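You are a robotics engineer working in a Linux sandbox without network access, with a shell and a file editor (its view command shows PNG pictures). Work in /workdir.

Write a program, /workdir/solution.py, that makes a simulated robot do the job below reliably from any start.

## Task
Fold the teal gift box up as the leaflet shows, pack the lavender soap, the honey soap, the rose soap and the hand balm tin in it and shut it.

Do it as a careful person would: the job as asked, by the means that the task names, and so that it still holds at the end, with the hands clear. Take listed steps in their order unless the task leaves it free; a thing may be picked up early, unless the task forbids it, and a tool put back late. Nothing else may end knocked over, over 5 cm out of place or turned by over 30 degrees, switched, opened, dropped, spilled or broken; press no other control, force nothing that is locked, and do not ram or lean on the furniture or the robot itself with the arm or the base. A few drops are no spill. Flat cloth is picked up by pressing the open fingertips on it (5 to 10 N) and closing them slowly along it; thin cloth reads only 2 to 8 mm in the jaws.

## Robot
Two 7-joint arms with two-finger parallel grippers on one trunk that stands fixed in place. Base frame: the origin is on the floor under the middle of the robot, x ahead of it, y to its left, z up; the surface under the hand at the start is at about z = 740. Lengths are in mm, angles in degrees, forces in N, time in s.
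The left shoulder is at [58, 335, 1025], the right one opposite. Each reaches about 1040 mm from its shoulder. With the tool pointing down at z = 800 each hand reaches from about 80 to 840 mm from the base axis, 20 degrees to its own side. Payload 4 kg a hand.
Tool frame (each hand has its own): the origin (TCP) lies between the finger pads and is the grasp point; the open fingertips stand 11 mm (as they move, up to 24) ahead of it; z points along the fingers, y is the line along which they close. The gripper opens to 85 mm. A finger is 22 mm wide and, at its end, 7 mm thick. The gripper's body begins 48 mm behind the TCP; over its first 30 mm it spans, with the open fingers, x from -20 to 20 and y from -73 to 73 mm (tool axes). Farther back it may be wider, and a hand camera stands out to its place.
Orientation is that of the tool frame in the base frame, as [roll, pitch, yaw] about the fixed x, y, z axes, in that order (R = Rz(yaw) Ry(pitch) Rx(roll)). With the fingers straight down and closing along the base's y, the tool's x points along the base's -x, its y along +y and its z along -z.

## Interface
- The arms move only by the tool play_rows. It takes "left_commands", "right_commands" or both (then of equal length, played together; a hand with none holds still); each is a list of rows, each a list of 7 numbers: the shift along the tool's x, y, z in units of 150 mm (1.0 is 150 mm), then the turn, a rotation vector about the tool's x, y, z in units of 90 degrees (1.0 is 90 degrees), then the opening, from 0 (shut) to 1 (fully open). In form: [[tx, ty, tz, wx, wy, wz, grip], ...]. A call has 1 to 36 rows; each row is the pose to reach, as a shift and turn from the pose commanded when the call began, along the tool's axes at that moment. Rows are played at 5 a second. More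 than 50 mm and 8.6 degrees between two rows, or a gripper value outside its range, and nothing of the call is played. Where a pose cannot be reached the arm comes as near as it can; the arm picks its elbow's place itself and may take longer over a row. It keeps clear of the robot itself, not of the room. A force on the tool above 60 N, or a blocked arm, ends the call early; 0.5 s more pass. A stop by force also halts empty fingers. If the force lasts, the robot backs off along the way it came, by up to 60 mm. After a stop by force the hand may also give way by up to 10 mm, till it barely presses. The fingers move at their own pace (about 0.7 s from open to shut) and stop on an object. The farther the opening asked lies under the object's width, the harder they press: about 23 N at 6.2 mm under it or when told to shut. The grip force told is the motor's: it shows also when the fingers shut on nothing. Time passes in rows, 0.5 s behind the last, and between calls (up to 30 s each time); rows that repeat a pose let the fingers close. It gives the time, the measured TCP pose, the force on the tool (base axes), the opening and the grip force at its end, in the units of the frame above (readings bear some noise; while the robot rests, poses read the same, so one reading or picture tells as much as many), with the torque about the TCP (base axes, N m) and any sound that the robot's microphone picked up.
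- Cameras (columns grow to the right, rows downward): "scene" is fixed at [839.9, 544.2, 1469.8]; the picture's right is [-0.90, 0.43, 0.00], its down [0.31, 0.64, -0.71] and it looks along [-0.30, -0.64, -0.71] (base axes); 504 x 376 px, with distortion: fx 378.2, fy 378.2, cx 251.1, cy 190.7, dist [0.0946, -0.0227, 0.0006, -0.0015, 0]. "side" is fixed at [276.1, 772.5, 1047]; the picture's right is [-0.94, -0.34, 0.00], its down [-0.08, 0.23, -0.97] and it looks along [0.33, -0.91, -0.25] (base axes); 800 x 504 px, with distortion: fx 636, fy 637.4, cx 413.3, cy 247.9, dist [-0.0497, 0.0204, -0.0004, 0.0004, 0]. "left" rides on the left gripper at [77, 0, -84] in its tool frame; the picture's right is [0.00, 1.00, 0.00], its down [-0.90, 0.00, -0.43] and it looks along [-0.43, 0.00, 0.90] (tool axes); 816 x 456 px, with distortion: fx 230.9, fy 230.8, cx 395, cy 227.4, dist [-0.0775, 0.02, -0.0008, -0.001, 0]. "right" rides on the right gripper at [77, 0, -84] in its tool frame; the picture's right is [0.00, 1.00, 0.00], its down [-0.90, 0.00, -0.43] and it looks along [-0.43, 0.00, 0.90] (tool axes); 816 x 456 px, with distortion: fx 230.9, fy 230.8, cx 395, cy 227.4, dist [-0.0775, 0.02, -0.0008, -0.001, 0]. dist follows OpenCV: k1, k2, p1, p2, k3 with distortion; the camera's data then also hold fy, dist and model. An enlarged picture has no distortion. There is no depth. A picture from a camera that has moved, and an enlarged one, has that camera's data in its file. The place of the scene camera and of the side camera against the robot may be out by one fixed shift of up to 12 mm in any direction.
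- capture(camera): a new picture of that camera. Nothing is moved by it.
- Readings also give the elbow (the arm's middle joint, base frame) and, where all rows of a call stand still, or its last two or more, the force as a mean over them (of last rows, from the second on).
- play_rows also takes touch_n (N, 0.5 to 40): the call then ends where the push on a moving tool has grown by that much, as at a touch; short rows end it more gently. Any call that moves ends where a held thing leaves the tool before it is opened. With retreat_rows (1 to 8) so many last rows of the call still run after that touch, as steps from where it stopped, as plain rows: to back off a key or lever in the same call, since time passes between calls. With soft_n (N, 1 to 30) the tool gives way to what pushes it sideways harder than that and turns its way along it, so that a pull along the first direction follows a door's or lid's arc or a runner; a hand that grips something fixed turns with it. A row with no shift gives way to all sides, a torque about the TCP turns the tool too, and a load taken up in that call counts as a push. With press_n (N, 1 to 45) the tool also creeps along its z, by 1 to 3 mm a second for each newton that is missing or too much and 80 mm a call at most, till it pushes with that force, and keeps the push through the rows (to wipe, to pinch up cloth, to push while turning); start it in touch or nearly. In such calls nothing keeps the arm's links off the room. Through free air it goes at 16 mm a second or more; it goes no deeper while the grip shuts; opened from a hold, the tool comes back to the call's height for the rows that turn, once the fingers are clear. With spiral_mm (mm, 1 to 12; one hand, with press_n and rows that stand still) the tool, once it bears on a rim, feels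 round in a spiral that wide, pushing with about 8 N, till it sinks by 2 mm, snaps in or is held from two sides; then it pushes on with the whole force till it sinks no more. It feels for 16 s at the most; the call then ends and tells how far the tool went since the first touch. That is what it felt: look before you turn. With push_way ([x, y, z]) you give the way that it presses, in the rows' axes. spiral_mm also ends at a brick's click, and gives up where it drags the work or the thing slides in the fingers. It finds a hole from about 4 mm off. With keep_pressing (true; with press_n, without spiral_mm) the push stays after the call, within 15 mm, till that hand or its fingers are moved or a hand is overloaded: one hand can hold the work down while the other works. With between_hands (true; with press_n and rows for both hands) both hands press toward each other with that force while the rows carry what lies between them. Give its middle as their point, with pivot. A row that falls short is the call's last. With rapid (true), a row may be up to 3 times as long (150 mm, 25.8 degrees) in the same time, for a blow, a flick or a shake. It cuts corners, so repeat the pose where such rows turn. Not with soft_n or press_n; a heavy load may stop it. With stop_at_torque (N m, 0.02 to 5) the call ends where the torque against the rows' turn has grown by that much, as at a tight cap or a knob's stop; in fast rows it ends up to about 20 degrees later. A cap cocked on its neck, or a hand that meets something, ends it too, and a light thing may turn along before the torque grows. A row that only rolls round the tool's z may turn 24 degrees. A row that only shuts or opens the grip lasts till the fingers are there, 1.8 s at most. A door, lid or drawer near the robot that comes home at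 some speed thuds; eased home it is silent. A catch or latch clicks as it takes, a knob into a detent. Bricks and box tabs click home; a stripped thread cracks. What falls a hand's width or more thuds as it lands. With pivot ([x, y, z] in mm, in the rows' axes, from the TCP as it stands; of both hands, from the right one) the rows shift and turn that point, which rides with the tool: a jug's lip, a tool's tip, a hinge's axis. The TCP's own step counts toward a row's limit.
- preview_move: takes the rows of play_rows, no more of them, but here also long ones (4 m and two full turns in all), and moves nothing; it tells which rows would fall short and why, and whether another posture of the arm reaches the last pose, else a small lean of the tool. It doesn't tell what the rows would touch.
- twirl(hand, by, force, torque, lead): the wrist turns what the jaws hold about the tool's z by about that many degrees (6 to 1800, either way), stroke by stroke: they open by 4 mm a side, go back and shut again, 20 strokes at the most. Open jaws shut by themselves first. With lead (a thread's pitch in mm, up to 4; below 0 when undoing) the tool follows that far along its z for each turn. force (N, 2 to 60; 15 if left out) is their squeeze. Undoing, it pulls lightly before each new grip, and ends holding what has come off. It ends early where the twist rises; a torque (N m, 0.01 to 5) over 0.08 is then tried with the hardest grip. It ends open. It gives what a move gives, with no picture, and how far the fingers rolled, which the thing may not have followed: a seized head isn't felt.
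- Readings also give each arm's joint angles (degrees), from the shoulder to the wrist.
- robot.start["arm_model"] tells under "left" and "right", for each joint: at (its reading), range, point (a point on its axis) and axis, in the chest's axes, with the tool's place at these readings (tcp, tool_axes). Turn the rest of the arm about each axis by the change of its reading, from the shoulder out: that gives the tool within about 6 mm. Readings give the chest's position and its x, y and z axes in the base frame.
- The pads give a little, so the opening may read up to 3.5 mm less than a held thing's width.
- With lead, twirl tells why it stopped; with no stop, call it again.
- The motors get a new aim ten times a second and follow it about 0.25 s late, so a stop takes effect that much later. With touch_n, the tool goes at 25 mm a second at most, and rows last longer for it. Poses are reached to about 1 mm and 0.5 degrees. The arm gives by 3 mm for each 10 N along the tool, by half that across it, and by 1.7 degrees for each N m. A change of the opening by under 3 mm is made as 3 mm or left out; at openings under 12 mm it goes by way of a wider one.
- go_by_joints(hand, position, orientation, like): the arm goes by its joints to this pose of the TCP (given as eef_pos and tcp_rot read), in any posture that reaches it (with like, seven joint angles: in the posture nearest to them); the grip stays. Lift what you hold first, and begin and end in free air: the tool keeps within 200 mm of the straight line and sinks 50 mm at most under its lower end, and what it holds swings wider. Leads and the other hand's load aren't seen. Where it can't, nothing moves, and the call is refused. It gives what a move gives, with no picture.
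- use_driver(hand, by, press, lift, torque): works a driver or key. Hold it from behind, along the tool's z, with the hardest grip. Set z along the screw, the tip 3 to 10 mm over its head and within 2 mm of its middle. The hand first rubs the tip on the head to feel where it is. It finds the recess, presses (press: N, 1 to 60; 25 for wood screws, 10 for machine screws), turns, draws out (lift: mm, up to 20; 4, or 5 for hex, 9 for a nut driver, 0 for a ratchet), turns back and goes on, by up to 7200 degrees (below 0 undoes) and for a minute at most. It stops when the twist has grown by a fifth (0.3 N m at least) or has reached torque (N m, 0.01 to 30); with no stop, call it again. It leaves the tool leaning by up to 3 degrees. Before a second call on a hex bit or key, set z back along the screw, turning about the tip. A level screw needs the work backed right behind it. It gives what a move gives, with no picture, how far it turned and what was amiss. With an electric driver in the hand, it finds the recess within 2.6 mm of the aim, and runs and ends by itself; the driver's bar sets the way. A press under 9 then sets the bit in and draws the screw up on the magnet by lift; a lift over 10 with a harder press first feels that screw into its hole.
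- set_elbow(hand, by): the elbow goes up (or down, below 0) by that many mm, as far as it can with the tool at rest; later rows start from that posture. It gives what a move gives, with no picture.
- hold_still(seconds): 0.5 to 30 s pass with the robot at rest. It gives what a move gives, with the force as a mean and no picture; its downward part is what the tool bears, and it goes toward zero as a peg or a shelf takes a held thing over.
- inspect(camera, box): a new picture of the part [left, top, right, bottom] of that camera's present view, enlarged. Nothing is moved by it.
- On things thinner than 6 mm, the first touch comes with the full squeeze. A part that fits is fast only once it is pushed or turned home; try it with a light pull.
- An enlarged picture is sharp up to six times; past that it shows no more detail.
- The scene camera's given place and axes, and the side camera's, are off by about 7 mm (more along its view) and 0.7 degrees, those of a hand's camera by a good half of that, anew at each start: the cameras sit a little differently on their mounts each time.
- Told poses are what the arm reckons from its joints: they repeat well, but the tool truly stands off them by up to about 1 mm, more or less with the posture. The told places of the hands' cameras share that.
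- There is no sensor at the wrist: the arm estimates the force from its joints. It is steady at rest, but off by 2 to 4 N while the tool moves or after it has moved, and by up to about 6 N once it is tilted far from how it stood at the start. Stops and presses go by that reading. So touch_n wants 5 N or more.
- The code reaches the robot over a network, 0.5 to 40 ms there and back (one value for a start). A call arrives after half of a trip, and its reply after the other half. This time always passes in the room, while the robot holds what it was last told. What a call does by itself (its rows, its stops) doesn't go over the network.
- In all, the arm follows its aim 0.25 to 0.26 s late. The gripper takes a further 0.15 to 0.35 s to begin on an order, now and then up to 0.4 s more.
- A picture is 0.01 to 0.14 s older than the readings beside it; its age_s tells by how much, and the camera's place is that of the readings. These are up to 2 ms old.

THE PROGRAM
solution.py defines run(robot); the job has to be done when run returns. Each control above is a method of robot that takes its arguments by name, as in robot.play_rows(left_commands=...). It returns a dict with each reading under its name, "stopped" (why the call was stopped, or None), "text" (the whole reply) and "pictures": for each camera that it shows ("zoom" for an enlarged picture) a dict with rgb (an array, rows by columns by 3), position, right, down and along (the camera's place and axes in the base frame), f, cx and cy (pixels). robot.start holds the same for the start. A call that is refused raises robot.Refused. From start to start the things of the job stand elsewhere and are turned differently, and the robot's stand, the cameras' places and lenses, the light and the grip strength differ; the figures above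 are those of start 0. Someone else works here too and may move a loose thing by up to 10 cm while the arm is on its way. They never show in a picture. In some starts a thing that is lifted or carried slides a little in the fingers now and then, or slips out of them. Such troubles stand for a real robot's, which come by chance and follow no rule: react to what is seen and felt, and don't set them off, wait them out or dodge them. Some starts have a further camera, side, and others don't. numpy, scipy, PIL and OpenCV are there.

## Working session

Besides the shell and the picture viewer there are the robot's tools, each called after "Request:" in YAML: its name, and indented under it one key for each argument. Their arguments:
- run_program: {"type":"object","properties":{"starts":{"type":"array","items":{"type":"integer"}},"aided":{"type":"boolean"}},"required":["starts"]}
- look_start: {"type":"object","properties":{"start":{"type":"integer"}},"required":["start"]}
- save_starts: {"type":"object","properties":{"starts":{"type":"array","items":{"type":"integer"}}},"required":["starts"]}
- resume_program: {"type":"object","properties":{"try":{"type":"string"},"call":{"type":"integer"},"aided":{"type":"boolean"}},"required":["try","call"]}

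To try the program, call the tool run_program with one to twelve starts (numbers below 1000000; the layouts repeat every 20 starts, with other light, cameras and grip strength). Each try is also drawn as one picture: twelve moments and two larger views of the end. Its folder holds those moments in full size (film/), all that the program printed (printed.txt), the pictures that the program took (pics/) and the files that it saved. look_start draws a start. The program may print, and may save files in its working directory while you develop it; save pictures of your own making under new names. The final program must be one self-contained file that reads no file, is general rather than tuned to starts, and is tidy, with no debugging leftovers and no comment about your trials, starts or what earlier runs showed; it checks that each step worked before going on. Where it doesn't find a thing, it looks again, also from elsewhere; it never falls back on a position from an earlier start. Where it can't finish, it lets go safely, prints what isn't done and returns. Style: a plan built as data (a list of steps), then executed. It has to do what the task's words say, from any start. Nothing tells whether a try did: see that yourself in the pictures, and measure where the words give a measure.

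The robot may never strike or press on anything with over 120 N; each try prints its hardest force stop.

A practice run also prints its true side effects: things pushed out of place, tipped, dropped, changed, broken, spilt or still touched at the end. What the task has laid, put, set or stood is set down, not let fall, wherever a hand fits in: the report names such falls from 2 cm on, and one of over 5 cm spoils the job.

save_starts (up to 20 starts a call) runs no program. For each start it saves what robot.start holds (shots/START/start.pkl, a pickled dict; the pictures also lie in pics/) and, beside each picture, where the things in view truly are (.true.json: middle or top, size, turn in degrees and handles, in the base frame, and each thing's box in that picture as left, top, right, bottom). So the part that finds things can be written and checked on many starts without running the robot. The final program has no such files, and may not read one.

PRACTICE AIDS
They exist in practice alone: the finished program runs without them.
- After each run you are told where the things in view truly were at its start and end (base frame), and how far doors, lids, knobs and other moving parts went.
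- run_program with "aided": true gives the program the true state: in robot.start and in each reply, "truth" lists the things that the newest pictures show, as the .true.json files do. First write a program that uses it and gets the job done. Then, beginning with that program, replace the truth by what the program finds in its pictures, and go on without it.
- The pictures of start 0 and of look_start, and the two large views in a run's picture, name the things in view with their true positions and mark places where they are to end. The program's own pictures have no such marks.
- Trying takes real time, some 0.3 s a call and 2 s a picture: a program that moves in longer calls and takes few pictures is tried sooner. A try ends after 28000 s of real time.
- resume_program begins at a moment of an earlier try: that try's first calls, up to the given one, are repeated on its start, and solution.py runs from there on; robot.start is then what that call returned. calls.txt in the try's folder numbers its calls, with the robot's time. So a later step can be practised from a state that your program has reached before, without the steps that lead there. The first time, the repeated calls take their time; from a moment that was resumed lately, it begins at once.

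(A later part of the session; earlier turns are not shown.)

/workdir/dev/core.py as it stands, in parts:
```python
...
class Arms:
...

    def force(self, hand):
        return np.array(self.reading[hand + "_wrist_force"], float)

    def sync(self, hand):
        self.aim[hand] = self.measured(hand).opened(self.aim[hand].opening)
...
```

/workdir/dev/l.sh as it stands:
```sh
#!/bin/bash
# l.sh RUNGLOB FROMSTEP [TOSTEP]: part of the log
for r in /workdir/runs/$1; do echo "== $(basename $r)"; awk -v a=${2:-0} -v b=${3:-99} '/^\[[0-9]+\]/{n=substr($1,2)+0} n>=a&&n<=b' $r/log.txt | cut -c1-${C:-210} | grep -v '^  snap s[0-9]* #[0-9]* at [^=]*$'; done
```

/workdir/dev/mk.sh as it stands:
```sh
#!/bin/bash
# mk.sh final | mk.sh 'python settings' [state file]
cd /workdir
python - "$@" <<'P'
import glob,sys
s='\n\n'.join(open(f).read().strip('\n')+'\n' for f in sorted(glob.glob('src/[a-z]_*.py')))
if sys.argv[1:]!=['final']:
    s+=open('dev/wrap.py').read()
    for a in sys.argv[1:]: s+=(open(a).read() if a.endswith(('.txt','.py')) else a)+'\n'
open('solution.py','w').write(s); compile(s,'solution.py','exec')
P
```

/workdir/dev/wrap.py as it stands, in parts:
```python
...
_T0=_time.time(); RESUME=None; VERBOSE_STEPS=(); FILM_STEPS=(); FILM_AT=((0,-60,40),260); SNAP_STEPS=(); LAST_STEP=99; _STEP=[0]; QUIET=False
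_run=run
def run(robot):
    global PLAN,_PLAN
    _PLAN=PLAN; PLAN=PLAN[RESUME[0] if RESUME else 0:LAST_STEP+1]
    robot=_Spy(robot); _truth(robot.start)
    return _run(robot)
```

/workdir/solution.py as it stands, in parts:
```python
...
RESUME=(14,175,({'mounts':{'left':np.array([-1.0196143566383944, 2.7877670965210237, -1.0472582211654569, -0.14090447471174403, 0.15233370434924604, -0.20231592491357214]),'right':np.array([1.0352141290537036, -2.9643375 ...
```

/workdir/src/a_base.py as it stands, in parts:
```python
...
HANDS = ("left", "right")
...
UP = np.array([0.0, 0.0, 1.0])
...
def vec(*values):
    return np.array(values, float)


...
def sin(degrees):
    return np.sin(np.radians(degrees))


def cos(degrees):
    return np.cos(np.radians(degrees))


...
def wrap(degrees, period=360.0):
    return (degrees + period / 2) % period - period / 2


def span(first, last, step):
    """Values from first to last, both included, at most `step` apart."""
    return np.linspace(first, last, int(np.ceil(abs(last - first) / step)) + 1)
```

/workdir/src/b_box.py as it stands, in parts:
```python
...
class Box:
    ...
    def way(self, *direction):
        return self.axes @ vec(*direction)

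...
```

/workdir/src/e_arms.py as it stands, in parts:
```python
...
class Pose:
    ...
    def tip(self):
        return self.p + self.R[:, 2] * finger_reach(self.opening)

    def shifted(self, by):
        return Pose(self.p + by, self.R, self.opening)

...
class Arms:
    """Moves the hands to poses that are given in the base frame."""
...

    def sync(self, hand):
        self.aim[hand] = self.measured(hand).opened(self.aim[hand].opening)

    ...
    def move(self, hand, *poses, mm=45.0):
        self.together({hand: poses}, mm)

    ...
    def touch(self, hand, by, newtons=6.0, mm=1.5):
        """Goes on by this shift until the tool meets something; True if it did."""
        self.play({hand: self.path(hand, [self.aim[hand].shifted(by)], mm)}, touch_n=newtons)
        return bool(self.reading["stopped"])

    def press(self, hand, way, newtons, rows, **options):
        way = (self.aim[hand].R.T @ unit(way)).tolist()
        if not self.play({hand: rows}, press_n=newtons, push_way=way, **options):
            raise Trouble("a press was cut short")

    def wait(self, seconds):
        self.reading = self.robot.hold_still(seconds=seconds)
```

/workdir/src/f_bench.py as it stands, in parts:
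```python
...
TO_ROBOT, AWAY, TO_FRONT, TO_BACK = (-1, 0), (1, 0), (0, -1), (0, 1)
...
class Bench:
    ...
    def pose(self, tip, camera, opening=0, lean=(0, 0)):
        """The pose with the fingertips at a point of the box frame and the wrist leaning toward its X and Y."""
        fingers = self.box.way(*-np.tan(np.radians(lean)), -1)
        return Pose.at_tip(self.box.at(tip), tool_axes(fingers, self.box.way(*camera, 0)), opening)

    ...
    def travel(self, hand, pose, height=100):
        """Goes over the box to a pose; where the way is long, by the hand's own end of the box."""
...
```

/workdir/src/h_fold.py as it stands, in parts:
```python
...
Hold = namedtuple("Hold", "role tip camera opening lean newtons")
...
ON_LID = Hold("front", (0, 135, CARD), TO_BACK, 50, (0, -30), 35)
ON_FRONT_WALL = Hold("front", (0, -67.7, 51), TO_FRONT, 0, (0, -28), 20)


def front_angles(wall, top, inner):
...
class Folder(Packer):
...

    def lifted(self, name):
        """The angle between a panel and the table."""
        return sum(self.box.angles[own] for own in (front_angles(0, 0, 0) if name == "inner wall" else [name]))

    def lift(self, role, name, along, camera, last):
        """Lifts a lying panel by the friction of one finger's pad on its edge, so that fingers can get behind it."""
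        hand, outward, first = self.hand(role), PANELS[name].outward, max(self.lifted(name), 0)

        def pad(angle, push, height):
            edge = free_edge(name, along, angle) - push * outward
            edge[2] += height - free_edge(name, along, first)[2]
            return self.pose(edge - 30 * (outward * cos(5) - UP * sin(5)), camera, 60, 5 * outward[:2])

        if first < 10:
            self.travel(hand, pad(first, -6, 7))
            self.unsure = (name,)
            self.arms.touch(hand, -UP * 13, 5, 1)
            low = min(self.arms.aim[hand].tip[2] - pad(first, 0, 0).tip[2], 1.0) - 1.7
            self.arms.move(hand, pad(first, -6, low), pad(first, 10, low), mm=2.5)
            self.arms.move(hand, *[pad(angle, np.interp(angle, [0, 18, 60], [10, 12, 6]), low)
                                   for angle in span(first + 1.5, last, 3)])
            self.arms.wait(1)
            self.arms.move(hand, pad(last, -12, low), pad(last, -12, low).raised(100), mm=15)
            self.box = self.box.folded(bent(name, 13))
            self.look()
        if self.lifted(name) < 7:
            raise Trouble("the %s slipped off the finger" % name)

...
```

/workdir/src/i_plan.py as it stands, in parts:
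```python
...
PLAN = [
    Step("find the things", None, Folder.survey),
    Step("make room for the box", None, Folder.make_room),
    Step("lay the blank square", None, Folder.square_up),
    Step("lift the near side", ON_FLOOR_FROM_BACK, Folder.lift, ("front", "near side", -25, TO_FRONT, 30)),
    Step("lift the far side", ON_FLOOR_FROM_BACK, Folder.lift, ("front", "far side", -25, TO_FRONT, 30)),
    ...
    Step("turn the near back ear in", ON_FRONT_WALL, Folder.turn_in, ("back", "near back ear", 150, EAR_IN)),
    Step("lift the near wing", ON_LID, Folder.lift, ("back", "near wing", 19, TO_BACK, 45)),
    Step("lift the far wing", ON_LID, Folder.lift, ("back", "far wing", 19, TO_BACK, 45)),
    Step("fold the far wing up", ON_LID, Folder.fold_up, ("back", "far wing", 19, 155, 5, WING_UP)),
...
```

```bash
cd /workdir; C=260 dev/l.sh '051*' 14 14; ls runs/051_start0/*.png; cat dev/m.py
```

```text
== 051_start0
[14] lift the near wing #175 t=350 wall=422
   #176 t=351 R[-0.1 -66.4 63.9] F[0 -2 1] w0 
      true fw=89 wt=89 iw=90 ns=90 fs=92 nfe=90 ffe=90 nbe=83
   #179 t=352 R[-0.5 -67.0 100.3] F[0 -2 2] w0 
      true 
   #181 t=354 L[-0.2 300.7 128.8] F[0 1 -1] w0 
      true fbe=84
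   #183 t=355 L[0.2 298.6 130.5] F[0 1 -1] w0 
      true 
   #185 t=360 R[-0.1 135.2 100.0] F[0 -2 2] w50 
      true 
  look #188 at [528.0 -37.0] 2.2 err [-0.3 -1.6] 0.2 fw=90/89 wt=88/89 iw=90/90 ns=91/90 fs=91/92 nfe=85/90 ffe=90/90 nbe=80/83 fbe=82/84
   #189 t=362 R[-0.9 134.4 18.5] F[0 -2 1] w50 
      true 
   #191 t=363 R[-0.0 135.1 19.2] F[0 -2 1] w50 
      true 
   #193 t=366 R[-0.1 135.7 8.8] F[1 -3 3] w50 
      true 
   #195 t=368 R[1.6 135.7 8.3] F[-6 -11 35] w54 
      true 
  look #198 at [528.0 -36.0] 2.3 err [0.2 -0.8] 0.3 nbe=79/83
   #199 t=376 L[-113.6 194.3 70.5] F[0 1 0] w60 
      true 
   #201 t=376 L[-113.3 193.4 9.8] F[-1 0 0] w60 
      true 
   #203 t=377 L[-112.8 195.3 10.3] F[0 0 0] w60 
      true 
   #205 t=381 L[-113.0 195.0 0.1] F[1 0 0] w60 
      true 
   #207 t=383 L[-109.0 194.5 -1.0] F[-15 -3 4] w65 
      true 
   #209 t=387 L[-88.3 195.7 26.6] F[0 1 -1] w60 
      true 
   #211 t=389 
   #212 t=391 L[-108.0 195.9 100.3] F[0 1 0] w60 
      true 
  look #215 at [529.0 -36.0] 2.3 err [-0.0 -0.7] 0.3 nwg=2/0
Could not lift the near wing: the near wing slipped off the finger.
   ^ step 14 call #215
  snap fail #216 at [529.0 -36.0] 2.3 err [-0.0 -0.7] 0.3
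   #217 t=392 L[-109.6 195.9 103.0] F[1 1 0] w72 
      true 
   #219 t=393 L[-110.2 195.5 109.1] F[1 2 -1] w72 
      true 
   #221 t=394 R[-0.9 132.9 12.5] F[0 -3 1] w59 
      true 
   #223 t=395 R[-1.5 134.1 101.2] F[0 -2 2] w59 
      true 
   #225 t=396 L[-109.9 196.6 219.1] F[2 1 0] w72 R[-2.0 134.4 220.6] F[1 -2 1] w59 
      true 
Not done: .
runs/051_start0/film.png
runs/051_start0/z178_c.png
runs/051_start0/z180_c.png
runs/051_start0/z182_c.png
runs/051_start0/z184_c.png
runs/051_start0/z186_c.png
runs/051_start0/z190_c.png
runs/051_start0/z192_c.png
runs/051_start0/z194_c.png
runs/051_start0/z196_c.png
runs/051_start0/z200_c.png
runs/051_start0/z202_c.png
runs/051_start0/z204_c.png
runs/051_start0/z206_c.png
runs/051_start0/z208_c.png
runs/051_start0/z210_c.png
runs/051_start0/z213_c.png
runs/051_start0/z216_fail.png
runs/051_start0/z218_c.png
runs/051_start0/z220_c.png
runs/051_start0/z222_c.png
runs/051_start0/z224_c.png
runs/051_start0/z226_c.png
import sys,glob,os,cv2,numpy as np
# usage: m.py cols pattern... (latest run) ; env RUN overrides
run=os.environ.get('RUN')
run=sorted(glob.glob('/workdir/runs/'+(run or '')+'*'))[-1]
cols=int(sys.argv[1]); fs=[]
for p in sys.argv[2:]: fs+=sorted(glob.glob(f'{run}/{p}.png'))
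w=int(os.environ.get('W',min(800,1800//cols))); h=w*5//8
ims=[]
for f in fs:
    im=cv2.imread(f); s=min(w/im.shape[1],h/im.shape[0]); im=cv2.resize(im,None,fx=s,fy=s,interpolation=cv2.INTER_AREA)
    im=(255*(im/255.)**float(os.environ.get('G',0.8))).astype('u1')
    o=np.zeros((h,w,3),'u1'); o[:im.shape[0],:im.shape[1]]=im[:h,:w]
    cv2.putText(o,os.path.basename(f)[:-4],(4,18),0,.6,(0,0,255),2); ims.append(o)
while len(ims)%cols: ims.append(ims[0]*0)
cv2.imwrite('/workdir/v.png',np.vstack([np.hstack(ims[i:i+cols]) for i in range(0,len(ims),cols)]))
print(run,len(fs))
```

```bash
cd /workdir; python dev/m.py 3 z196_c z202_c z206_c z208_c z210_c z213_c
```

```text
/workdir/runs/051_start0 6
```

View /workdir/v.png

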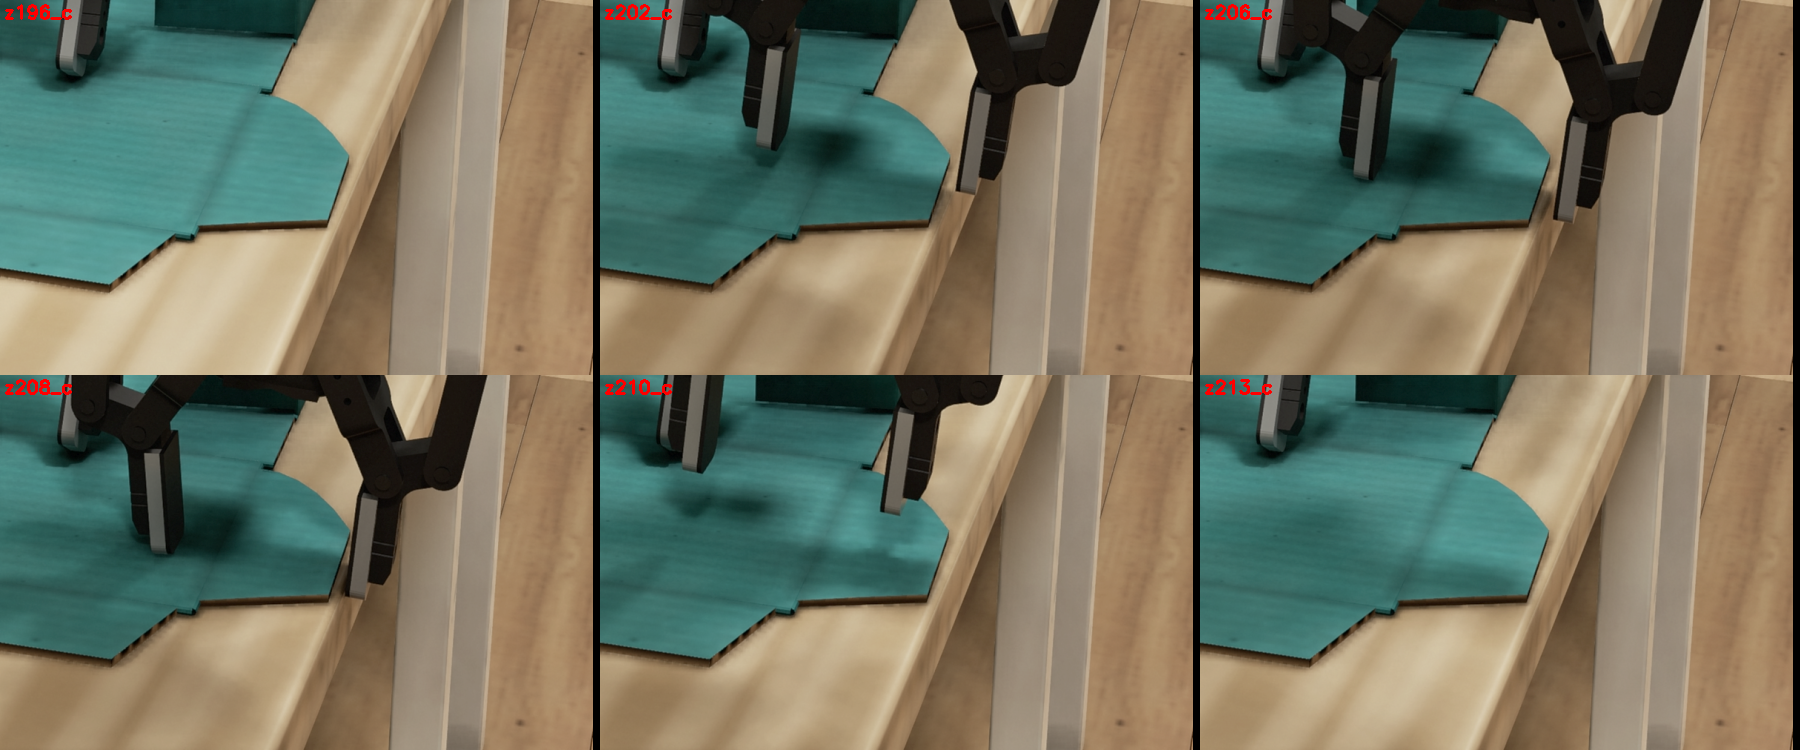

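```bash
cd /workdir; cat > dev/x2.py <<'E'
_move=Arms.move
def _slow(A,hand,*poses,mm=45.0):
    if _STEP[0] in FILM_STEPS and len(poses)>8:
        for i in range(0,len(poses),2): _move(A,hand,*poses[i:i+2],mm=mm)
    else: _move(A,hand,*poses,mm=mm)
Arms.move=_slow
E
dev/mk.sh 'VERBOSE_STEPS=(14,);FILM_STEPS=(14,);FILM_AT=((-125,195,10),160);LAST_STEP=14;TRIES=1' runs/050_start19/state14_174.txt dev/x2.py
```

```text
(no output)
```

Request:
resume_program:
  try: "050_start19"
  call: 174
  aided: true

```text
start 19: the program ran to its end; ended at 397 s after 65 calls; force stops 0; side effects: none; picture: runs/052_start19/film.png
truly, at the start (base frame, mm): teal gift box middle [503.0, 40.0, 741.0], turned -100.0 degrees; lavender soap middle [729.0, 345.0, 750.0], turned -58.0 degrees; teal gift box inside top [504.0, 40.0, 743.0], turned -100.0 degrees; honey soap middle [642.0, 313.0, 750.0], turned 173.0 degrees; rose soap middle [557.0, -161.0, 750.0], turned -67.0 degrees; hand balm tin middle [607.0, -330.0, 749.0], turned -123.0 degrees; teal gift box left side middle [525.0, 164.0, 741.0], turned to 0.0 degrees (shut 90.0, open 0.0); teal gift box left front ear middle [434.0, 180.0, 741.0], turned to -0.0 degrees (shut 90.0, open 0.0); teal gift box left back ear middle [614.0, 148.0, 741.0], turned to 0.0 degrees (shut 90.0, open 0.0); teal gift box right side middle [480.0, -83.0, 741.0], turned to 0.0 degrees (shut 90.0, open 0.0); teal gift box right front ear middle [390.0, -67.0, 741.0], turned to -0.0 degrees (shut 90.0, open 0.0); teal gift box right back ear middle [569.0, -99.0, 741.0], turned to 0.0 degrees (shut 90.0, open 0.0); teal gift box front wall middle [413.0, 56.0, 741.0], turned to -0.0 degrees (shut 90.0,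 open 0.0); teal gift box left lid wing middle [699.0, 122.0, 741.0], turned to 0.0 degrees (shut 90.0, open 0.0); teal gift box wall top middle [386.0, 61.0, 741.0], turned to -0.0 degrees (shut 90.0, open 0.0); teal gift box inner wall middle [360.0, 66.0, 741.0], turned to -0.0 degrees (shut 90.0, open 0.0)
truly, at the end (base frame, mm): teal gift box middle [520.0, 30.0, 742.0], turned -177.0 degrees; lavender soap middle [729.0, 345.0, 750.0], turned -58.0 degrees; teal gift box inside top [520.0, 28.0, 743.0], turned -177.0 degrees; honey soap middle [642.0, 313.0, 750.0], turned 173.0 degrees; rose soap middle [541.0, -411.0, 750.0], turned 90.0 degrees; hand balm tin middle [650.0, -410.0, 749.0], turned -48.0 degrees; teal gift box right back ear middle [449.0, -41.0, 766.0], turned to 81.8 degrees (shut 90.0, open 0.0); teal gift box left back ear middle [599.0, -33.0, 766.0], turned to 83.7 degrees (shut 90.0, open 0.0); teal gift box right lid wing middle [415.0, -155.0, 742.0], turned to 0.2 degrees (shut 90.0, open 0.0); teal gift box back wall middle [525.0, -61.0, 742.0], turned to -0.0 degrees (shut 90.0, open 0.0); teal gift box lid middle [529.0, -146.0, 742.0], turned to 0.0 degrees (shut 90.0, open 0.0); teal gift box right side middle [419.0, 24.0, 766.0], turned to 89.2 degrees (shut 90.0, open 0.0); teal gift box wall top middle [517.0, 93.0, 790.0], turned to 89.6 degrees (shut 90.0, open 0.0); teal gift box left side middle [622.0, 35.0, 766.0], turned to 89.2 degrees (shut 90.0, open 0.0); teal gift box left lid wing middle [644.0, -143.0, 742.0], turned to 0.1 degrees (shut 90.0, open 0.0); teal gift box lid flap middle [534.0, -227.0, 742.0], turned to 0.0 degrees (shut 90.0, open 0.0)
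truly, parts that move: teal gift box left side turns from 90 (shut) to 0 (open) degrees: 0 at the start, 0 to 145.2 on the way, 89.2 at the end; teal gift box left front ear turns from 90 (shut) to 0 (open) degrees: -0 at the start, -24.9 to 138.7 on the way, 89.6 at the end; teal gift box left back ear turns from 90 (shut) to 0 (open) degrees: 0 at the start, -24.9 to 146.2 on the way, 83.7 at the end; teal gift box right side turns from 90 (shut) to 0 (open) degrees: 0 at the start, 0 to 147.3 on the way, 89.2 at the end; teal gift box right front ear turns from 90 (shut) to 0 (open) degrees: -0 at the start, -32.4 to 139.5 on the way, 89.6 at the end; teal gift box right back ear turns from 90 (shut) to 0 (open) degrees: 0 at the start, -32.4 to 144.3 on the way, 81.8 at the end; teal gift box front wall turns from 90 (shut) to 0 (open) degrees: -0 at the start, -0 to 92.8 on the way, 89.4 at the end; teal gift box left lid wing turns from 90 (shut) to 0 (open) degrees: 0 at the start, 0 to 0.1 on the way, 0.1 at the end
Could not lift the near wing: the near wing slipped off the finger.
   ^ step 14 call #228
Not done: .
```

```bash
cd /workdir; C=260 dev/l.sh '052*' 14 14 | grep -v 'true $'; ls runs/052_start19/*.png | xargs -n1 basename | tr '\n' ' '
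```

```text
== 052_start19
[14] lift the near wing #174 t=345 wall=429
   #175 t=346 L[0.0 -68.7 61.9] F[-1 2 -1] w0 
      true fw=89 wt=90 iw=90 ns=89 fs=89 nfe=90 ffe=90 nbe=82
   #178 t=347 L[-0.4 -68.6 100.4] F[1 0 -2] w0 
   #180 t=350 R[-0.4 299.4 130.8] F[2 2 -1] w0 
      true fbe=84
   #182 t=351 R[0.6 300.0 129.8] F[1 2 -1] w0 
   #184 t=357 L[-1.3 135.1 100.3] F[0 1 0] w50 
   #186 t=358 L[0.3 135.8 99.6] F[0 0 0] w50 
  look #189 at [519.0 30.0] 182.2 err [0.2 0.8] 0.2 fw=88/89 wt=90/90 iw=90/90 ns=90/89 fs=90/89 nfe=82/90 ffe=90/90 nbe=79/82 fbe=83/84
   #190 t=359 L[0.5 134.8 18.3] F[-1 0 0] w50 
   #192 t=362 L[-0.0 134.9 8.4] F[-1 0 1] w50 
   #194 t=364 L[1.8 135.3 7.6] F[-8 10 35] w53 
  look #197 at [519.0 30.0] 182.2 err [-0.6 0.6] 0.2
   #198 t=372 R[-113.2 195.0 69.3] F[1 1 -1] w60 
   #200 t=372 R[-113.2 195.8 9.0] F[2 1 -1] w60 
   #202 t=374 R[-112.9 194.9 10.2] F[2 2 -1] w60 
   #204 t=377 R[-112.4 195.0 2.2] F[2 2 0] w60 
   #206 t=379 R[-105.0 195.0 1.5] F[-9 0 4] w62 
   #208 t=380 R[-104.2 195.7 2.1] F[-8 -1 -1] w62 
   #210 t=381 R[-102.9 196.6 5.2] F[-6 0 -2] w62 
      true nwg=5
   #212 t=382 R[-101.9 196.7 8.8] F[-7 -2 -3] w62 
      true nwg=10
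   #214 t=383 R[-94.5 195.0 14.9] F[0 2 -1] w60 
      true nwg=0
   #216 t=384 R[-92.6 194.7 18.6] F[0 0 -1] w60 
   #218 t=385 R[-91.9 194.9 22.8] F[1 2 -1] w60 
   #220 t=386 R[-90.7 194.8 26.1] F[2 1 -1] w60 
   #222 t=387 R[-88.8 194.6 28.6] F[3 1 0] w60 
   #224 t=388 
   #225 t=390 R[-109.8 194.5 100.1] F[1 2 -2] w60 
  look #228 at [521.0 28.0] 182.7 err [-0.1 -0.2] -0.3 ns=84/89
Could not lift the near wing: the near wing slipped off the finger.
   ^ step 14 call #228
  snap fail #229 at [521.0 28.0] 182.7 err [-0.1 -0.2] -0.3
   #230 t=391 R[-112.3 191.6 103.3] F[1 2 -2] w72 
   #232 t=392 R[-113.1 191.4 109.2] F[2 3 -2] w72 
   #234 t=394 L[-2.3 131.6 10.7] F[-1 0 -2] w60 
   #236 t=395 L[-1.6 131.9 99.8] F[0 1 1] w60 
   #238 t=397 L[-1.8 131.8 219.8] F[0 -1 -1] w60 R[-112.5 192.2 219.9] F[2 2 0] w72 
Not done: .
film.png z177_c.png z179_c.png z181_c.png z183_c.png z185_c.png z187_c.png z191_c.png z193_c.png z195_c.png z199_c.png z201_c.png z203_c.png z205_c.png z207_c.png z209_c.png z211_c.png z213_c.png z215_c.png z217_c.png z219_c.png z221_c.png z223_c.png z226_c.png z229_fail.png z231_c.png z233_c.png z235_c.png z237_c.png z239_c.png 
```

```bash
cd /workdir; python - <<'E'
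import re
p='dev/mk.sh'; s=open(p).read()
s=s.replace("else a)+'\\n'\n","else a)+'\\n'+'_RS.append(RESUME)\\n'*a.endswith('.txt')\n"); open(p,'w').write(s)
p='dev/wrap.py'; s=open(p).read()
s=s.replace("    global PLAN,_PLAN\n","    global PLAN,_PLAN,RESUME\n    RESUME=min(_RS,key=lambda r:sum(np.linalg.norm(r[2][1][h].p-robot.start[h+'_eef_pos']) for h in HANDS)) if robot.start['t']>0 else None\n")
s=s.replace("_run=run\n","_run=run; _RS=[]\n"); open(p,'w').write(s)
p='src/h_fold.py'; s=open(p).read()
s=s.replace('''    def lifted(self, name):''','''    def brace(self, push):
        """Lets the holding hand lean against a push that the box is about to get."""
        hand = self.hand(self.held.role)
        spare = self.arms.force(hand) * [1, 1, 0] - push
        self.arms.press(hand, -UP, self.held.newtons, [self.arms.aim[hand].shifted(spare / GIVE)] * 4, keep_pressing=True)

    def lifted(self, name):''')
old=s[s.index("            return self.pose(edge - 30 * (outward * cos(5)"):s.index("            self.arms.wait(1)\n")]
new='''            return self.pose(edge - 30 * (outward * cos(4) - UP * sin(4)), camera, 60, 4 * outward[:2])

        if first < 10:
            inward = self.box.way(*-outward)
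            self.brace(8 * inward)
            self.travel(hand, pad(first, -5, 7))
            self.unsure = (name,)
            self.arms.touch(hand, -UP * 13, 5, 1)
            low = np.clip(self.arms.aim[hand].tip[2] - pad(first, 0, 0).tip[2], -1.5, 1.0) - 1.7
            idle = self.arms.force(hand)
            self.arms.move(hand, pad(first, -5, low), pad(first, 12, low), mm=2.5)
            push = 12 + np.clip((newtons - (idle - self.arms.force(hand)) @ inward) / GIVE, 0, 7)
            self.arms.move(hand, pad(first, push, low), mm=2)
            self.arms.move(hand, *[pad(angle, np.interp(angle, [0, 20, 50], [push, push, 8]), low)
                                   for angle in span(first + 1.5, last, 3)])
'''
s=s.replace(old,new).replace("def lift(self, role, name, along, camera, last):","def lift(self, role, name, along, camera, last, newtons=20):")
s=s.replace('ON_FRONT_WALL = Hold("front", (0, -67.7, 51), TO_FRONT, 0, (0, -28), 20)\n','ON_FRONT_WALL = Hold("front", (0, -67.7, 51), TO_FRONT, 0, (0, -28), 20)\nGIVE = 1.7\n')
open(p,'w').write(s)
p='src/e_arms.py'; s=open(p).read()
s=s.replace('''    def sync(self, hand):''','''    def force(self, hand):
        return vec(*self.reading[hand + "_wrist_force"])

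    def sync(self, hand):''')
open(p,'w').write(s)
p='src/i_plan.py'; s=open(p).read()
s=s.replace('"near wing", 19, TO_BACK','"near wing", 6, TO_BACK').replace('"far wing", 19, TO_BACK','"far wing", 6, TO_BACK')
open(p,'w').write(s)
E
dev/mk.sh 'VERBOSE_STEPS=(14,15,18);LAST_STEP=19;TRIES=2' runs/050_start19/state14_174.txt runs/050_start0/state14_175.txt runs/050_start2/state14_213.txt; tail -c 300 dev/mk.sh
```

```text
n sorted(glob.glob('src/[a-z]_*.py')))
if sys.argv[1:]!=['final']:
    s+=open('dev/wrap.py').read()
    for a in sys.argv[1:]: s+=(open(a).read() if a.endswith(('.txt','.py')) else a)+'\n'+'_RS.append(RESUME)\n'*a.endswith('.txt')
open('solution.py','w').write(s); compile(s,'solution.py','exec')
P
```

Request:
resume_program:
  try: "050_start19"
  call: 174
  aided: true

```text
start 19: the program ran to its end; ended at 486 s after 69 calls; force stops 0; side effects: gift box lid is still touched; picture: runs/053_start19/film.png
truly, at the start (base frame, mm): teal gift box middle [503.0, 40.0, 741.0], turned -100.0 degrees; lavender soap middle [729.0, 345.0, 750.0], turned -58.0 degrees; teal gift box inside top [504.0, 40.0, 743.0], turned -100.0 degrees; honey soap middle [642.0, 313.0, 750.0], turned 173.0 degrees; rose soap middle [557.0, -161.0, 750.0], turned -67.0 degrees; hand balm tin middle [607.0, -330.0, 749.0], turned -123.0 degrees; teal gift box left side middle [525.0, 164.0, 741.0], turned to 0.0 degrees (shut 90.0, open 0.0); teal gift box left front ear middle [434.0, 180.0, 741.0], turned to -0.0 degrees (shut 90.0, open 0.0); teal gift box left back ear middle [614.0, 148.0, 741.0], turned to 0.0 degrees (shut 90.0, open 0.0); teal gift box right side middle [480.0, -83.0, 741.0], turned to 0.0 degrees (shut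 90.0, open 0.0); teal gift box right front ear middle [390.0, -67.0, 741.0], turned to -0.0 degrees (shut 90.0, open 0.0); teal gift box right back ear middle [569.0, -99.0, 741.0], turned to 0.0 degrees (shut 90.0, open 0.0); teal gift box front wall middle [413.0, 56.0, 741.0], turned to -0.0 degrees (shut 90.0, open 0.0); teal gift box left lid wing middle [699.0, 122.0, 741.0], turned to 0.0 degrees (shut 90.0, open 0.0); teal gift box wall top middle [386.0, 61.0, 741.0], turned to -0.0 degrees (shut 90.0, open 0.0); teal gift box inner wall middle [360.0, 66.0, 741.0], turned to -0.0 degrees (shut 90.0, open 0.0)
truly, at the end (base frame, mm): teal gift box middle [521.0, 30.0, 742.0], turned -177.0 degrees; lavender soap middle [729.0, 345.0, 750.0], turned -58.0 degrees; honey soap middle [642.0, 313.0, 750.0], turned 173.0 degrees; rose soap middle [541.0, -411.0, 750.0], turned 90.0 degrees; hand balm tin middle [650.0, -410.0, 749.0], turned -48.0 degrees; teal gift box back wall middle [526.0, -61.0, 741.0], turned to -0.1 degrees (shut 90.0, open 0.0); teal gift box lid middle [530.0, -147.0, 741.0], turned to 0.1 degrees (shut 90.0, open 0.0); teal gift box right back ear middle [450.0, -41.0, 766.0], turned to 81.8 degrees (shut 90.0, open 0.0); teal gift box left back ear middle [600.0, -33.0, 766.0], turned to 83.7 degrees (shut 90.0, open 0.0); teal gift box lid flap middle [534.0, -220.0, 757.0], turned to 50.4 degrees (shut 90.0, open 0.0); teal gift box right lid wing middle [433.0, -154.0, 759.0], turned to 88.5 degrees (shut 90.0, open 0.0); teal gift box left lid wing middle [628.0, -145.0, 759.0], turned to 88.0 degrees (shut 90.0, open 0.0); teal gift box right side middle [420.0, 25.0, 766.0], turned to 89.2 degrees (shut 90.0, open 0.0);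 teal gift box left side middle [623.0, 34.0, 766.0], turned to 89.2 degrees (shut 90.0, open 0.0); teal gift box inner wall middle [519.0, 89.0, 766.0], turned to 89.5 degrees (shut 90.0, open 0.0); teal gift box wall top middle [518.0, 93.0, 790.0], turned to 89.6 degrees (shut 90.0, open 0.0)
truly, parts that move: teal gift box left side turns from 90 (shut) to 0 (open) degrees: 0 at the start, 0 to 89.2 on the way, 89.2 at the end; teal gift box left front ear turns from 90 (shut) to 0 (open) degrees: -0 at the start, -0 to -0 on the way, -0 at the end; teal gift box left back ear turns from 90 (shut) to 0 (open) degrees: 0 at the start, 0 to 83.7 on the way, 83.7 at the end; teal gift box right side turns from 90 (shut) to 0 (open) degrees: 0 at the start, 0 to 89.3 on the way, 89.2 at the end; teal gift box right front ear turns from 90 (shut) to 0 (open) degrees: -0 at the start, -0 to -0 on the way, -0 at the end; teal gift box right back ear turns from 90 (shut) to 0 (open) degrees: 0 at the start, 0 to 81.9 on the way, 81.8 at the end; teal gift box front wall turns from 90 (shut) to 0 (open) degrees: -0 at the start, -0 to 90.5 on the way, 89.4 at the end; teal gift box left lid wing turns from 90 (shut) to 0 (open) degrees: 0 at the start, 0 to 151 on the way, 88 at the end
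Done: the box is folded, packed and shut.
```

```bash
cd /workdir; C=200 dev/l.sh '053*' 14 19 | grep -v 'true $'
```

```text
== 053_start19
[14] lift the near wing #174 t=345 wall=1
   #175 t=346 L[-0.2 -68.9 62.0] F[-1 1 -2] w0 
   #176 t=347 L[-0.6 -68.4 100.5] F[1 0 -2] w0 
   #177 t=350 R[-0.2 298.7 130.1] F[2 3 -1] w0 
   #178 t=351 R[0.2 300.2 130.2] F[2 3 0] w0 
   #179 t=356 L[-0.9 135.8 100.3] F[0 0 0] w50 
   #180 t=357 L[1.0 134.3 99.6] F[0 0 0] w50 
  look #182 at [519.0 30.0] 182.3 err [0.3 0.6] 0.3 fw=88/89 wt=90/90 iw=90/90 ns=89/89 fs=89/89 nfe=82 ffe=90 nbe=79/82 fbe=83/84
   #183 t=359 L[0.2 134.9 18.2] F[0 -1 -1] w50 
   #184 t=362 L[0.4 134.7 8.2] F[0 0 1] w50 
   #185 t=364 L[1.6 134.8 7.8] F[-7 10 34] w54 
  look #187 at [519.0 29.0] 182.2 err [0.1 0.5] 0.2
   #188 t=365 L[-0.8 134.8 7.6] F[-1 2 35] w54 
   #189 t=373 R[-112.3 182.7 69.3] F[2 -1 -1] w61 
   #190 t=374 R[-111.1 183.0 9.5] F[1 2 -1] w61 
   #191 t=375 R[-112.8 181.7 9.0] F[2 2 -2] w61 
   #192 t=377 R[-113.6 182.0 1.2] F[1 2 -1] w61 
   #193 t=380 R[-104.2 181.1 0.8] F[-11 3 4] w63 
   #194 t=381 R[-102.5 181.6 0.6] F[-17 3 8] w63 
   #195 t=383 R[-101.9 182.2 2.5] F[-2 2 -2] w60 stopped in row 4 (right hand): the held thing left the tool; the commanded pose is now the measured one
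   #196 t=386 R[-91.0 182.5 27.9] F[-5 2 1] w61 
   #197 t=387 
   #198 t=390 R[-106.9 182.9 98.9] F[1 3 -1] w60 
  look #200 at [521.0 30.0] 183.0 err [0.2 -0.3] -0.0 nwg=17/17
[15] lift the far wing #200 t=390 wall=48
   #201 t=392 L[-2.0 135.1 7.5] F[-5 2 35] w54 
   #202 t=395 R[113.1 182.9 9.2] F[2 2 -1] w60 
   #203 t=396 R[112.4 182.7 8.3] F[2 2 -1] w60 
   #204 t=399 R[113.4 182.5 0.4] F[1 2 2] w60 
   #205 t=401 R[104.6 182.4 2.7] F[18 4 -1] w62 
   #206 t=402 R[103.7 183.1 3.1] F[19 4 -1] w62 
   #207 t=405 R[86.8 181.3 27.1] F[1 1 -1] w60 
   #208 t=407 
   #209 t=409 R[108.4 182.4 99.5] F[1 3 -2] w60 
  look #211 at [521.0 30.0] 182.6 err [0.1 -0.3] -0.4 fwg=15/15
[16] fold the far wing up #211 t=409 wall=69
  look #218 at [521.0 30.0] 182.6 err [0.3 -0.3] -0.4 fw=89/89 fs=88/89 fwg=88/88
[17] fold the near wing up #218 t=429 wall=94
  look #226 at [522.0 30.0] 182.5 err [-0.2 -0.4] -0.5 fw=88/89 ns=88/89 nwg=88/88 fwg=89/88
[18] lift the flap #226 t=451 wall=122
   #227 t=453 L[-2.3 135.4 7.4] F[-4 6 35] w54 
   #228 t=459 R[55.7 253.5 9.6] F[2 3 0] w60 
   #229 t=462 R[55.9 253.8 1.0] F[3 2 2] w60 
   #230 t=464 R[55.2 245.9 0.9] F[0 -10 3] w62 
   #231 t=465 R[55.3 245.6 0.8] F[0 -14 4] w63 
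   #232 t=469 R[54.7 228.4 27.2] F[2 2 0] w60 
   #233 t=471 
   #234 t=473 R[54.8 249.5 100.1] F[3 2 -1] w60 
  look #236 at [521.0 30.0] 182.6 err [0.2 -0.3] -0.4 fw=90/89 fla=14/14 fs=90/89 fbe=82/84 nwg=89/88 fwg=88/88
[19] fold the flap up #236 t=473 wall=145
  look #243 at [521.0 30.0] 182.6 err [0.2 -0.2] -0.4 fla=50/50 nwg=88/88 fwg=89/88
Done: the box is folded, packed and shut.
```

Request:
resume_program:
  try: "050_start0"
  call: 175
  aided: true

```text
start 0: the program ran to its end; ended at 532 s after 95 calls; force stops 0; side effects: gift box lid is still touched; picture: runs/054_start0/film.png
truly, at the start (base frame, mm): teal gift box middle [562.0, -71.0, 741.0], turned 8.0 degrees; lavender soap middle [534.0, 323.0, 750.0], turned 78.0 degrees; teal gift box inside top [561.0, -69.0, 743.0], turned 8.0 degrees; honey soap middle [711.0, 193.0, 750.0], turned 38.0 degrees; rose soap middle [530.0, -406.0, 750.0], turned -140.0 degrees; hand balm tin middle [633.0, -309.0, 749.0], turned 16.0 degrees; teal gift box lid flap middle [525.0, 184.0, 741.0], turned to 0.0 degrees (shut 90.0, open 0.0); teal gift box lid middle [537.0, 104.0, 741.0], turned to -0.0 degrees (shut 90.0, open 0.0); teal gift box left lid wing middle [423.0, 90.0, 741.0], turned to 0.0 degrees (shut 90.0, open 0.0); teal gift box right lid wing middle [650.0, 123.0, 741.0], turned to 0.0 degrees (shut 90.0, open 0.0); teal gift box back wall middle [549.0, 19.0, 741.0], turned to -0.0 degrees (shut 90.0, open 0.0); teal gift box left back ear middle [425.0, 1.0, 741.0], turned to 0.0 degrees (shut 90.0, open 0.0); teal gift box left front ear middle [450.0, -180.0, 741.0], turned to -0.0 degrees (shut 90.0, open 0.0); teal gift box right back ear middle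 [673.0, 36.0, 741.0], turned to 0.0 degrees (shut 90.0, open 0.0); teal gift box inner wall middle [582.0, -214.0, 741.0], turned to -0.0 degrees (shut 90.0, open 0.0); teal gift box wall top middle [578.0, -188.0, 741.0], turned to -0.0 degrees (shut 90.0, open 0.0)
truly, at the end (base frame, mm): teal gift box middle [528.0, -40.0, 742.0], turned 2.0 degrees; lavender soap middle [530.0, 410.0, 750.0], turned -90.0 degrees; teal gift box inside top [528.0, -39.0, 743.0], turned 2.0 degrees; honey soap middle [661.0, 410.0, 750.0], turned -90.0 degrees; rose soap middle [530.0, -406.0, 750.0], turned -140.0 degrees; hand balm tin middle [633.0, -309.0, 749.0], turned 16.0 degrees; teal gift box back wall middle [525.0, 50.0, 741.0], turned to -0.1 degrees (shut 90.0, open 0.0); teal gift box lid middle [522.0, 136.0, 741.0], turned to 0.1 degrees (shut 90.0, open 0.0); teal gift box left back ear middle [451.0, 24.0, 765.0], turned to 82.7 degrees (shut 90.0, open 0.0); teal gift box right back ear middle [600.0, 28.0, 765.0], turned to 83.5 degrees (shut 90.0, open 0.0); teal gift box lid flap middle [520.0, 210.0, 757.0], turned to 50.6 degrees (shut 90.0, open 0.0); teal gift box left lid wing middle [425.0, 136.0, 759.0], turned to 90.0 degrees (shut 90.0, open 0.0); teal gift box right lid wing middle [619.0, 142.0, 759.0], turned to 89.3 degrees (shut 90.0, open 0.0); teal gift box left side middle [427.0, -44.0, 766.0], turned to 90.2 degrees (shut 90.0, open 0.0); teal gift box right side middle [629.0, -37.0, 766.0], turned to 91.5 degrees (shut 90.0, open 0.0); teal gift box inner wall middle [530.0, -100.0, 766.0], turned to 90.4 degrees (shut 90.0, open 0.0)
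truly, parts that move: teal gift box lid flap turns from 90 (shut) to 0 (open) degrees: 0 at the start, 0 to 95.8 on the way, 50.6 at the end; teal gift box lid turns from 90 (shut) to 0 (open) degrees: -0 at the start, -0 to 0.6 on the way, 0.1 at the end; teal gift box left lid wing turns from 90 (shut) to 0 (open) degrees: 0 at the start, 0 to 153.9 on the way, 90 at the end; teal gift box right lid wing turns from 90 (shut) to 0 (open) degrees: 0 at the start, 0 to 153.2 on the way, 89.3 at the end; teal gift box back wall turns from 90 (shut) to 0 (open) degrees: -0 at the start, -0.1 to -0 on the way, -0.1 at the end; teal gift box left back ear turns from 90 (shut) to 0 (open) degrees: 0 at the start, 0 to 82.8 on the way, 82.7 at the end; teal gift box left front ear turns from 90 (shut) to 0 (open) degrees: -0 at the start, -0 to -0 on the way, -0 at the end; teal gift box right back ear turns from 90 (shut) to 0 (open) degrees: 0 at the start, 0 to 83.6 on the way, 83.5 at the end
Could not lift the near wing: the near wing slipped off the finger.
   ^ step 14 call #198
Done: the box is folded, packed and shut.
```

```bash
cd /workdir; C=200 dev/l.sh '054*' 14 19 | grep -v 'true $' | tail -n +12
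```

```text
  look #187 at [528.0 -36.0] 2.3 err [0.4 -0.9] 0.3 nbe=79/83
   #188 t=368 R[-2.5 134.7 8.0] F[-1 -1 34] w54 
   #189 t=376 L[-112.1 181.6 70.2] F[-1 1 -1] w60 
   #190 t=377 L[-111.7 182.0 9.1] F[1 1 0] w60 
   #191 t=380 L[-112.4 181.9 0.6] F[1 2 2] w60 
   #192 t=382 L[-109.0 181.8 -0.3] F[-19 0 6] w66 
   #193 t=383 L[-109.0 181.8 -0.3] F[-19 0 6] w66 
   #194 t=387 L[-87.3 182.2 27.4] F[-1 0 -1] w60 
   #195 t=388 
   #196 t=390 L[-108.3 181.4 99.9] F[0 1 -2] w60 
  look #198 at [529.0 -36.0] 2.3 err [0.8 -1.2] 0.3 nwg=2/0
Could not lift the near wing: the near wing slipped off the finger.
   ^ step 14 call #198
  snap fail #200 at [529.0 -36.0] 2.3 err [0.8 -1.2] 0.3
   #201 t=392 L[-108.8 182.7 103.1] F[0 1 -1] w72 
   #202 t=392 L[-109.5 182.9 109.5] F[-1 0 -2] w72 
   #203 t=394 R[-9.6 127.4 9.9] F[0 -2 1] w60 
   #204 t=395 R[-10.0 127.5 100.5] F[0 -1 1] w60 
   #205 t=403 L[1.0 300.5 129.3] F[0 0 -1] w0 
   #206 t=403 L[0.4 299.5 130.3] F[0 0 -1] w0 
   #207 t=404 R[-0.2 136.0 100.1] F[-1 -2 1] w50 
   #208 t=405 R[0.3 134.2 100.4] F[-1 -2 1] w50 
  look #210 at [526.0 -41.0] 2.1 err [-0.6 -1.1] 0.1 fbe=83/84
   #211 t=407 R[0.3 134.5 19.2] F[-1 -2 1] w50 
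   #212 t=410 R[1.0 134.9 8.7] F[-1 -3 2] w50 
   #213 t=411 R[1.6 135.2 7.9] F[-7 -11 36] w54 
  look #215 at [527.0 -41.0] 2.2 err [-0.3 -0.5] 0.2 fs=93/92
   #216 t=413 R[-1.8 134.8 8.0] F[2 0 34] w54 
   #217 t=421 L[-111.8 180.9 69.9] F[0 -1 0] w60 
   #218 t=422 L[-112.0 180.8 9.2] F[0 0 0] w60 
   #219 t=422 L[-111.8 182.0 9.5] F[0 0 0] w60 
   #220 t=426 L[-111.7 182.1 0.3] F[-1 1 0] w60 
   #221 t=428 L[-108.2 181.5 0.1] F[-19 -2 6] w65 
   #222 t=428 L[-108.1 181.5 0.0] F[-20 -1 6] w66 
   #223 t=432 L[-94.2 182.5 25.6] F[-8 1 1] w62 
   #224 t=434 
   #225 t=435 L[-108.4 182.0 99.9] F[0 1 -1] w60 
  look #227 at [528.0 -41.0] 1.8 err [0.4 -1.2] -0.2 ns=87/90 nwg=17/15
[15] lift the far wing #227 t=435 wall=89
   #228 t=437 R[-2.1 135.0 7.9] F[-3 -2 36] w54 
   #229 t=440 L[112.0 182.9 7.4] F[1 -1 -1] w60 
   #230 t=441 L[111.8 181.2 9.0] F[1 0 0] w60 
   #231 t=444 L[112.8 181.6 1.8] F[0 0 0] w60 
   #232 t=447 L[104.2 182.3 3.9] F[16 -1 -1] w64 
   #233 t=448 L[102.6 183.1 5.3] F[17 1 0] w64 
   #234 t=451 L[91.3 183.0 31.2] F[6 1 0] w62 
   #235 t=453 
   #236 t=455 L[108.5 182.6 100.6] F[1 1 -1] w60 
  look #238 at [529.0 -41.0] 2.2 err [0.8 -0.8] 0.2 fwg=22/22
[16] fold the far wing up #238 t=455 wall=112
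  look #245 at [529.0 -41.0] 2.2 err [0.6 -0.6] 0.2 fw=88/89 fs=89/92 fwg=89/89
[17] fold the near wing up #245 t=474 wall=137
  look #253 at [528.0 -40.0] 2.2 err [0.4 -0.4] 0.2 nwg=89/90 fwg=88/89
[18] lift the flap #253 t=498 wall=165
   #254 t=499 R[-1.7 134.6 7.7] F[-2 -6 35] w54 
   #255 t=505 L[54.8 253.3 9.0] F[1 0 -1] w60 
   #256 t=508 L[54.6 253.0 2.5] F[0 0 0] w60 
   #257 t=510 L[56.5 245.7 1.9] F[-2 11 2] w63 
   #258 t=512 L[56.8 244.5 1.7] F[-3 16 3] w64 
   #259 t=515 L[56.7 233.8 30.0] F[-1 9 2] w62 
   #260 t=517 
   #261 t=519 L[55.3 249.5 100.0] F[2 -1 1] w60 
  look #263 at [528.0 -41.0] 1.9 err [-0.1 -1.3] -0.1 fw=89/89 fla=20/19 fwg=89/89
[19] fold the flap up #263 t=519 wall=189
  look #270 at [528.0 -41.0] 1.8 err [-0.1 -1.0] -0.2 fla=50/51
Done: the box is folded, packed and shut.
```

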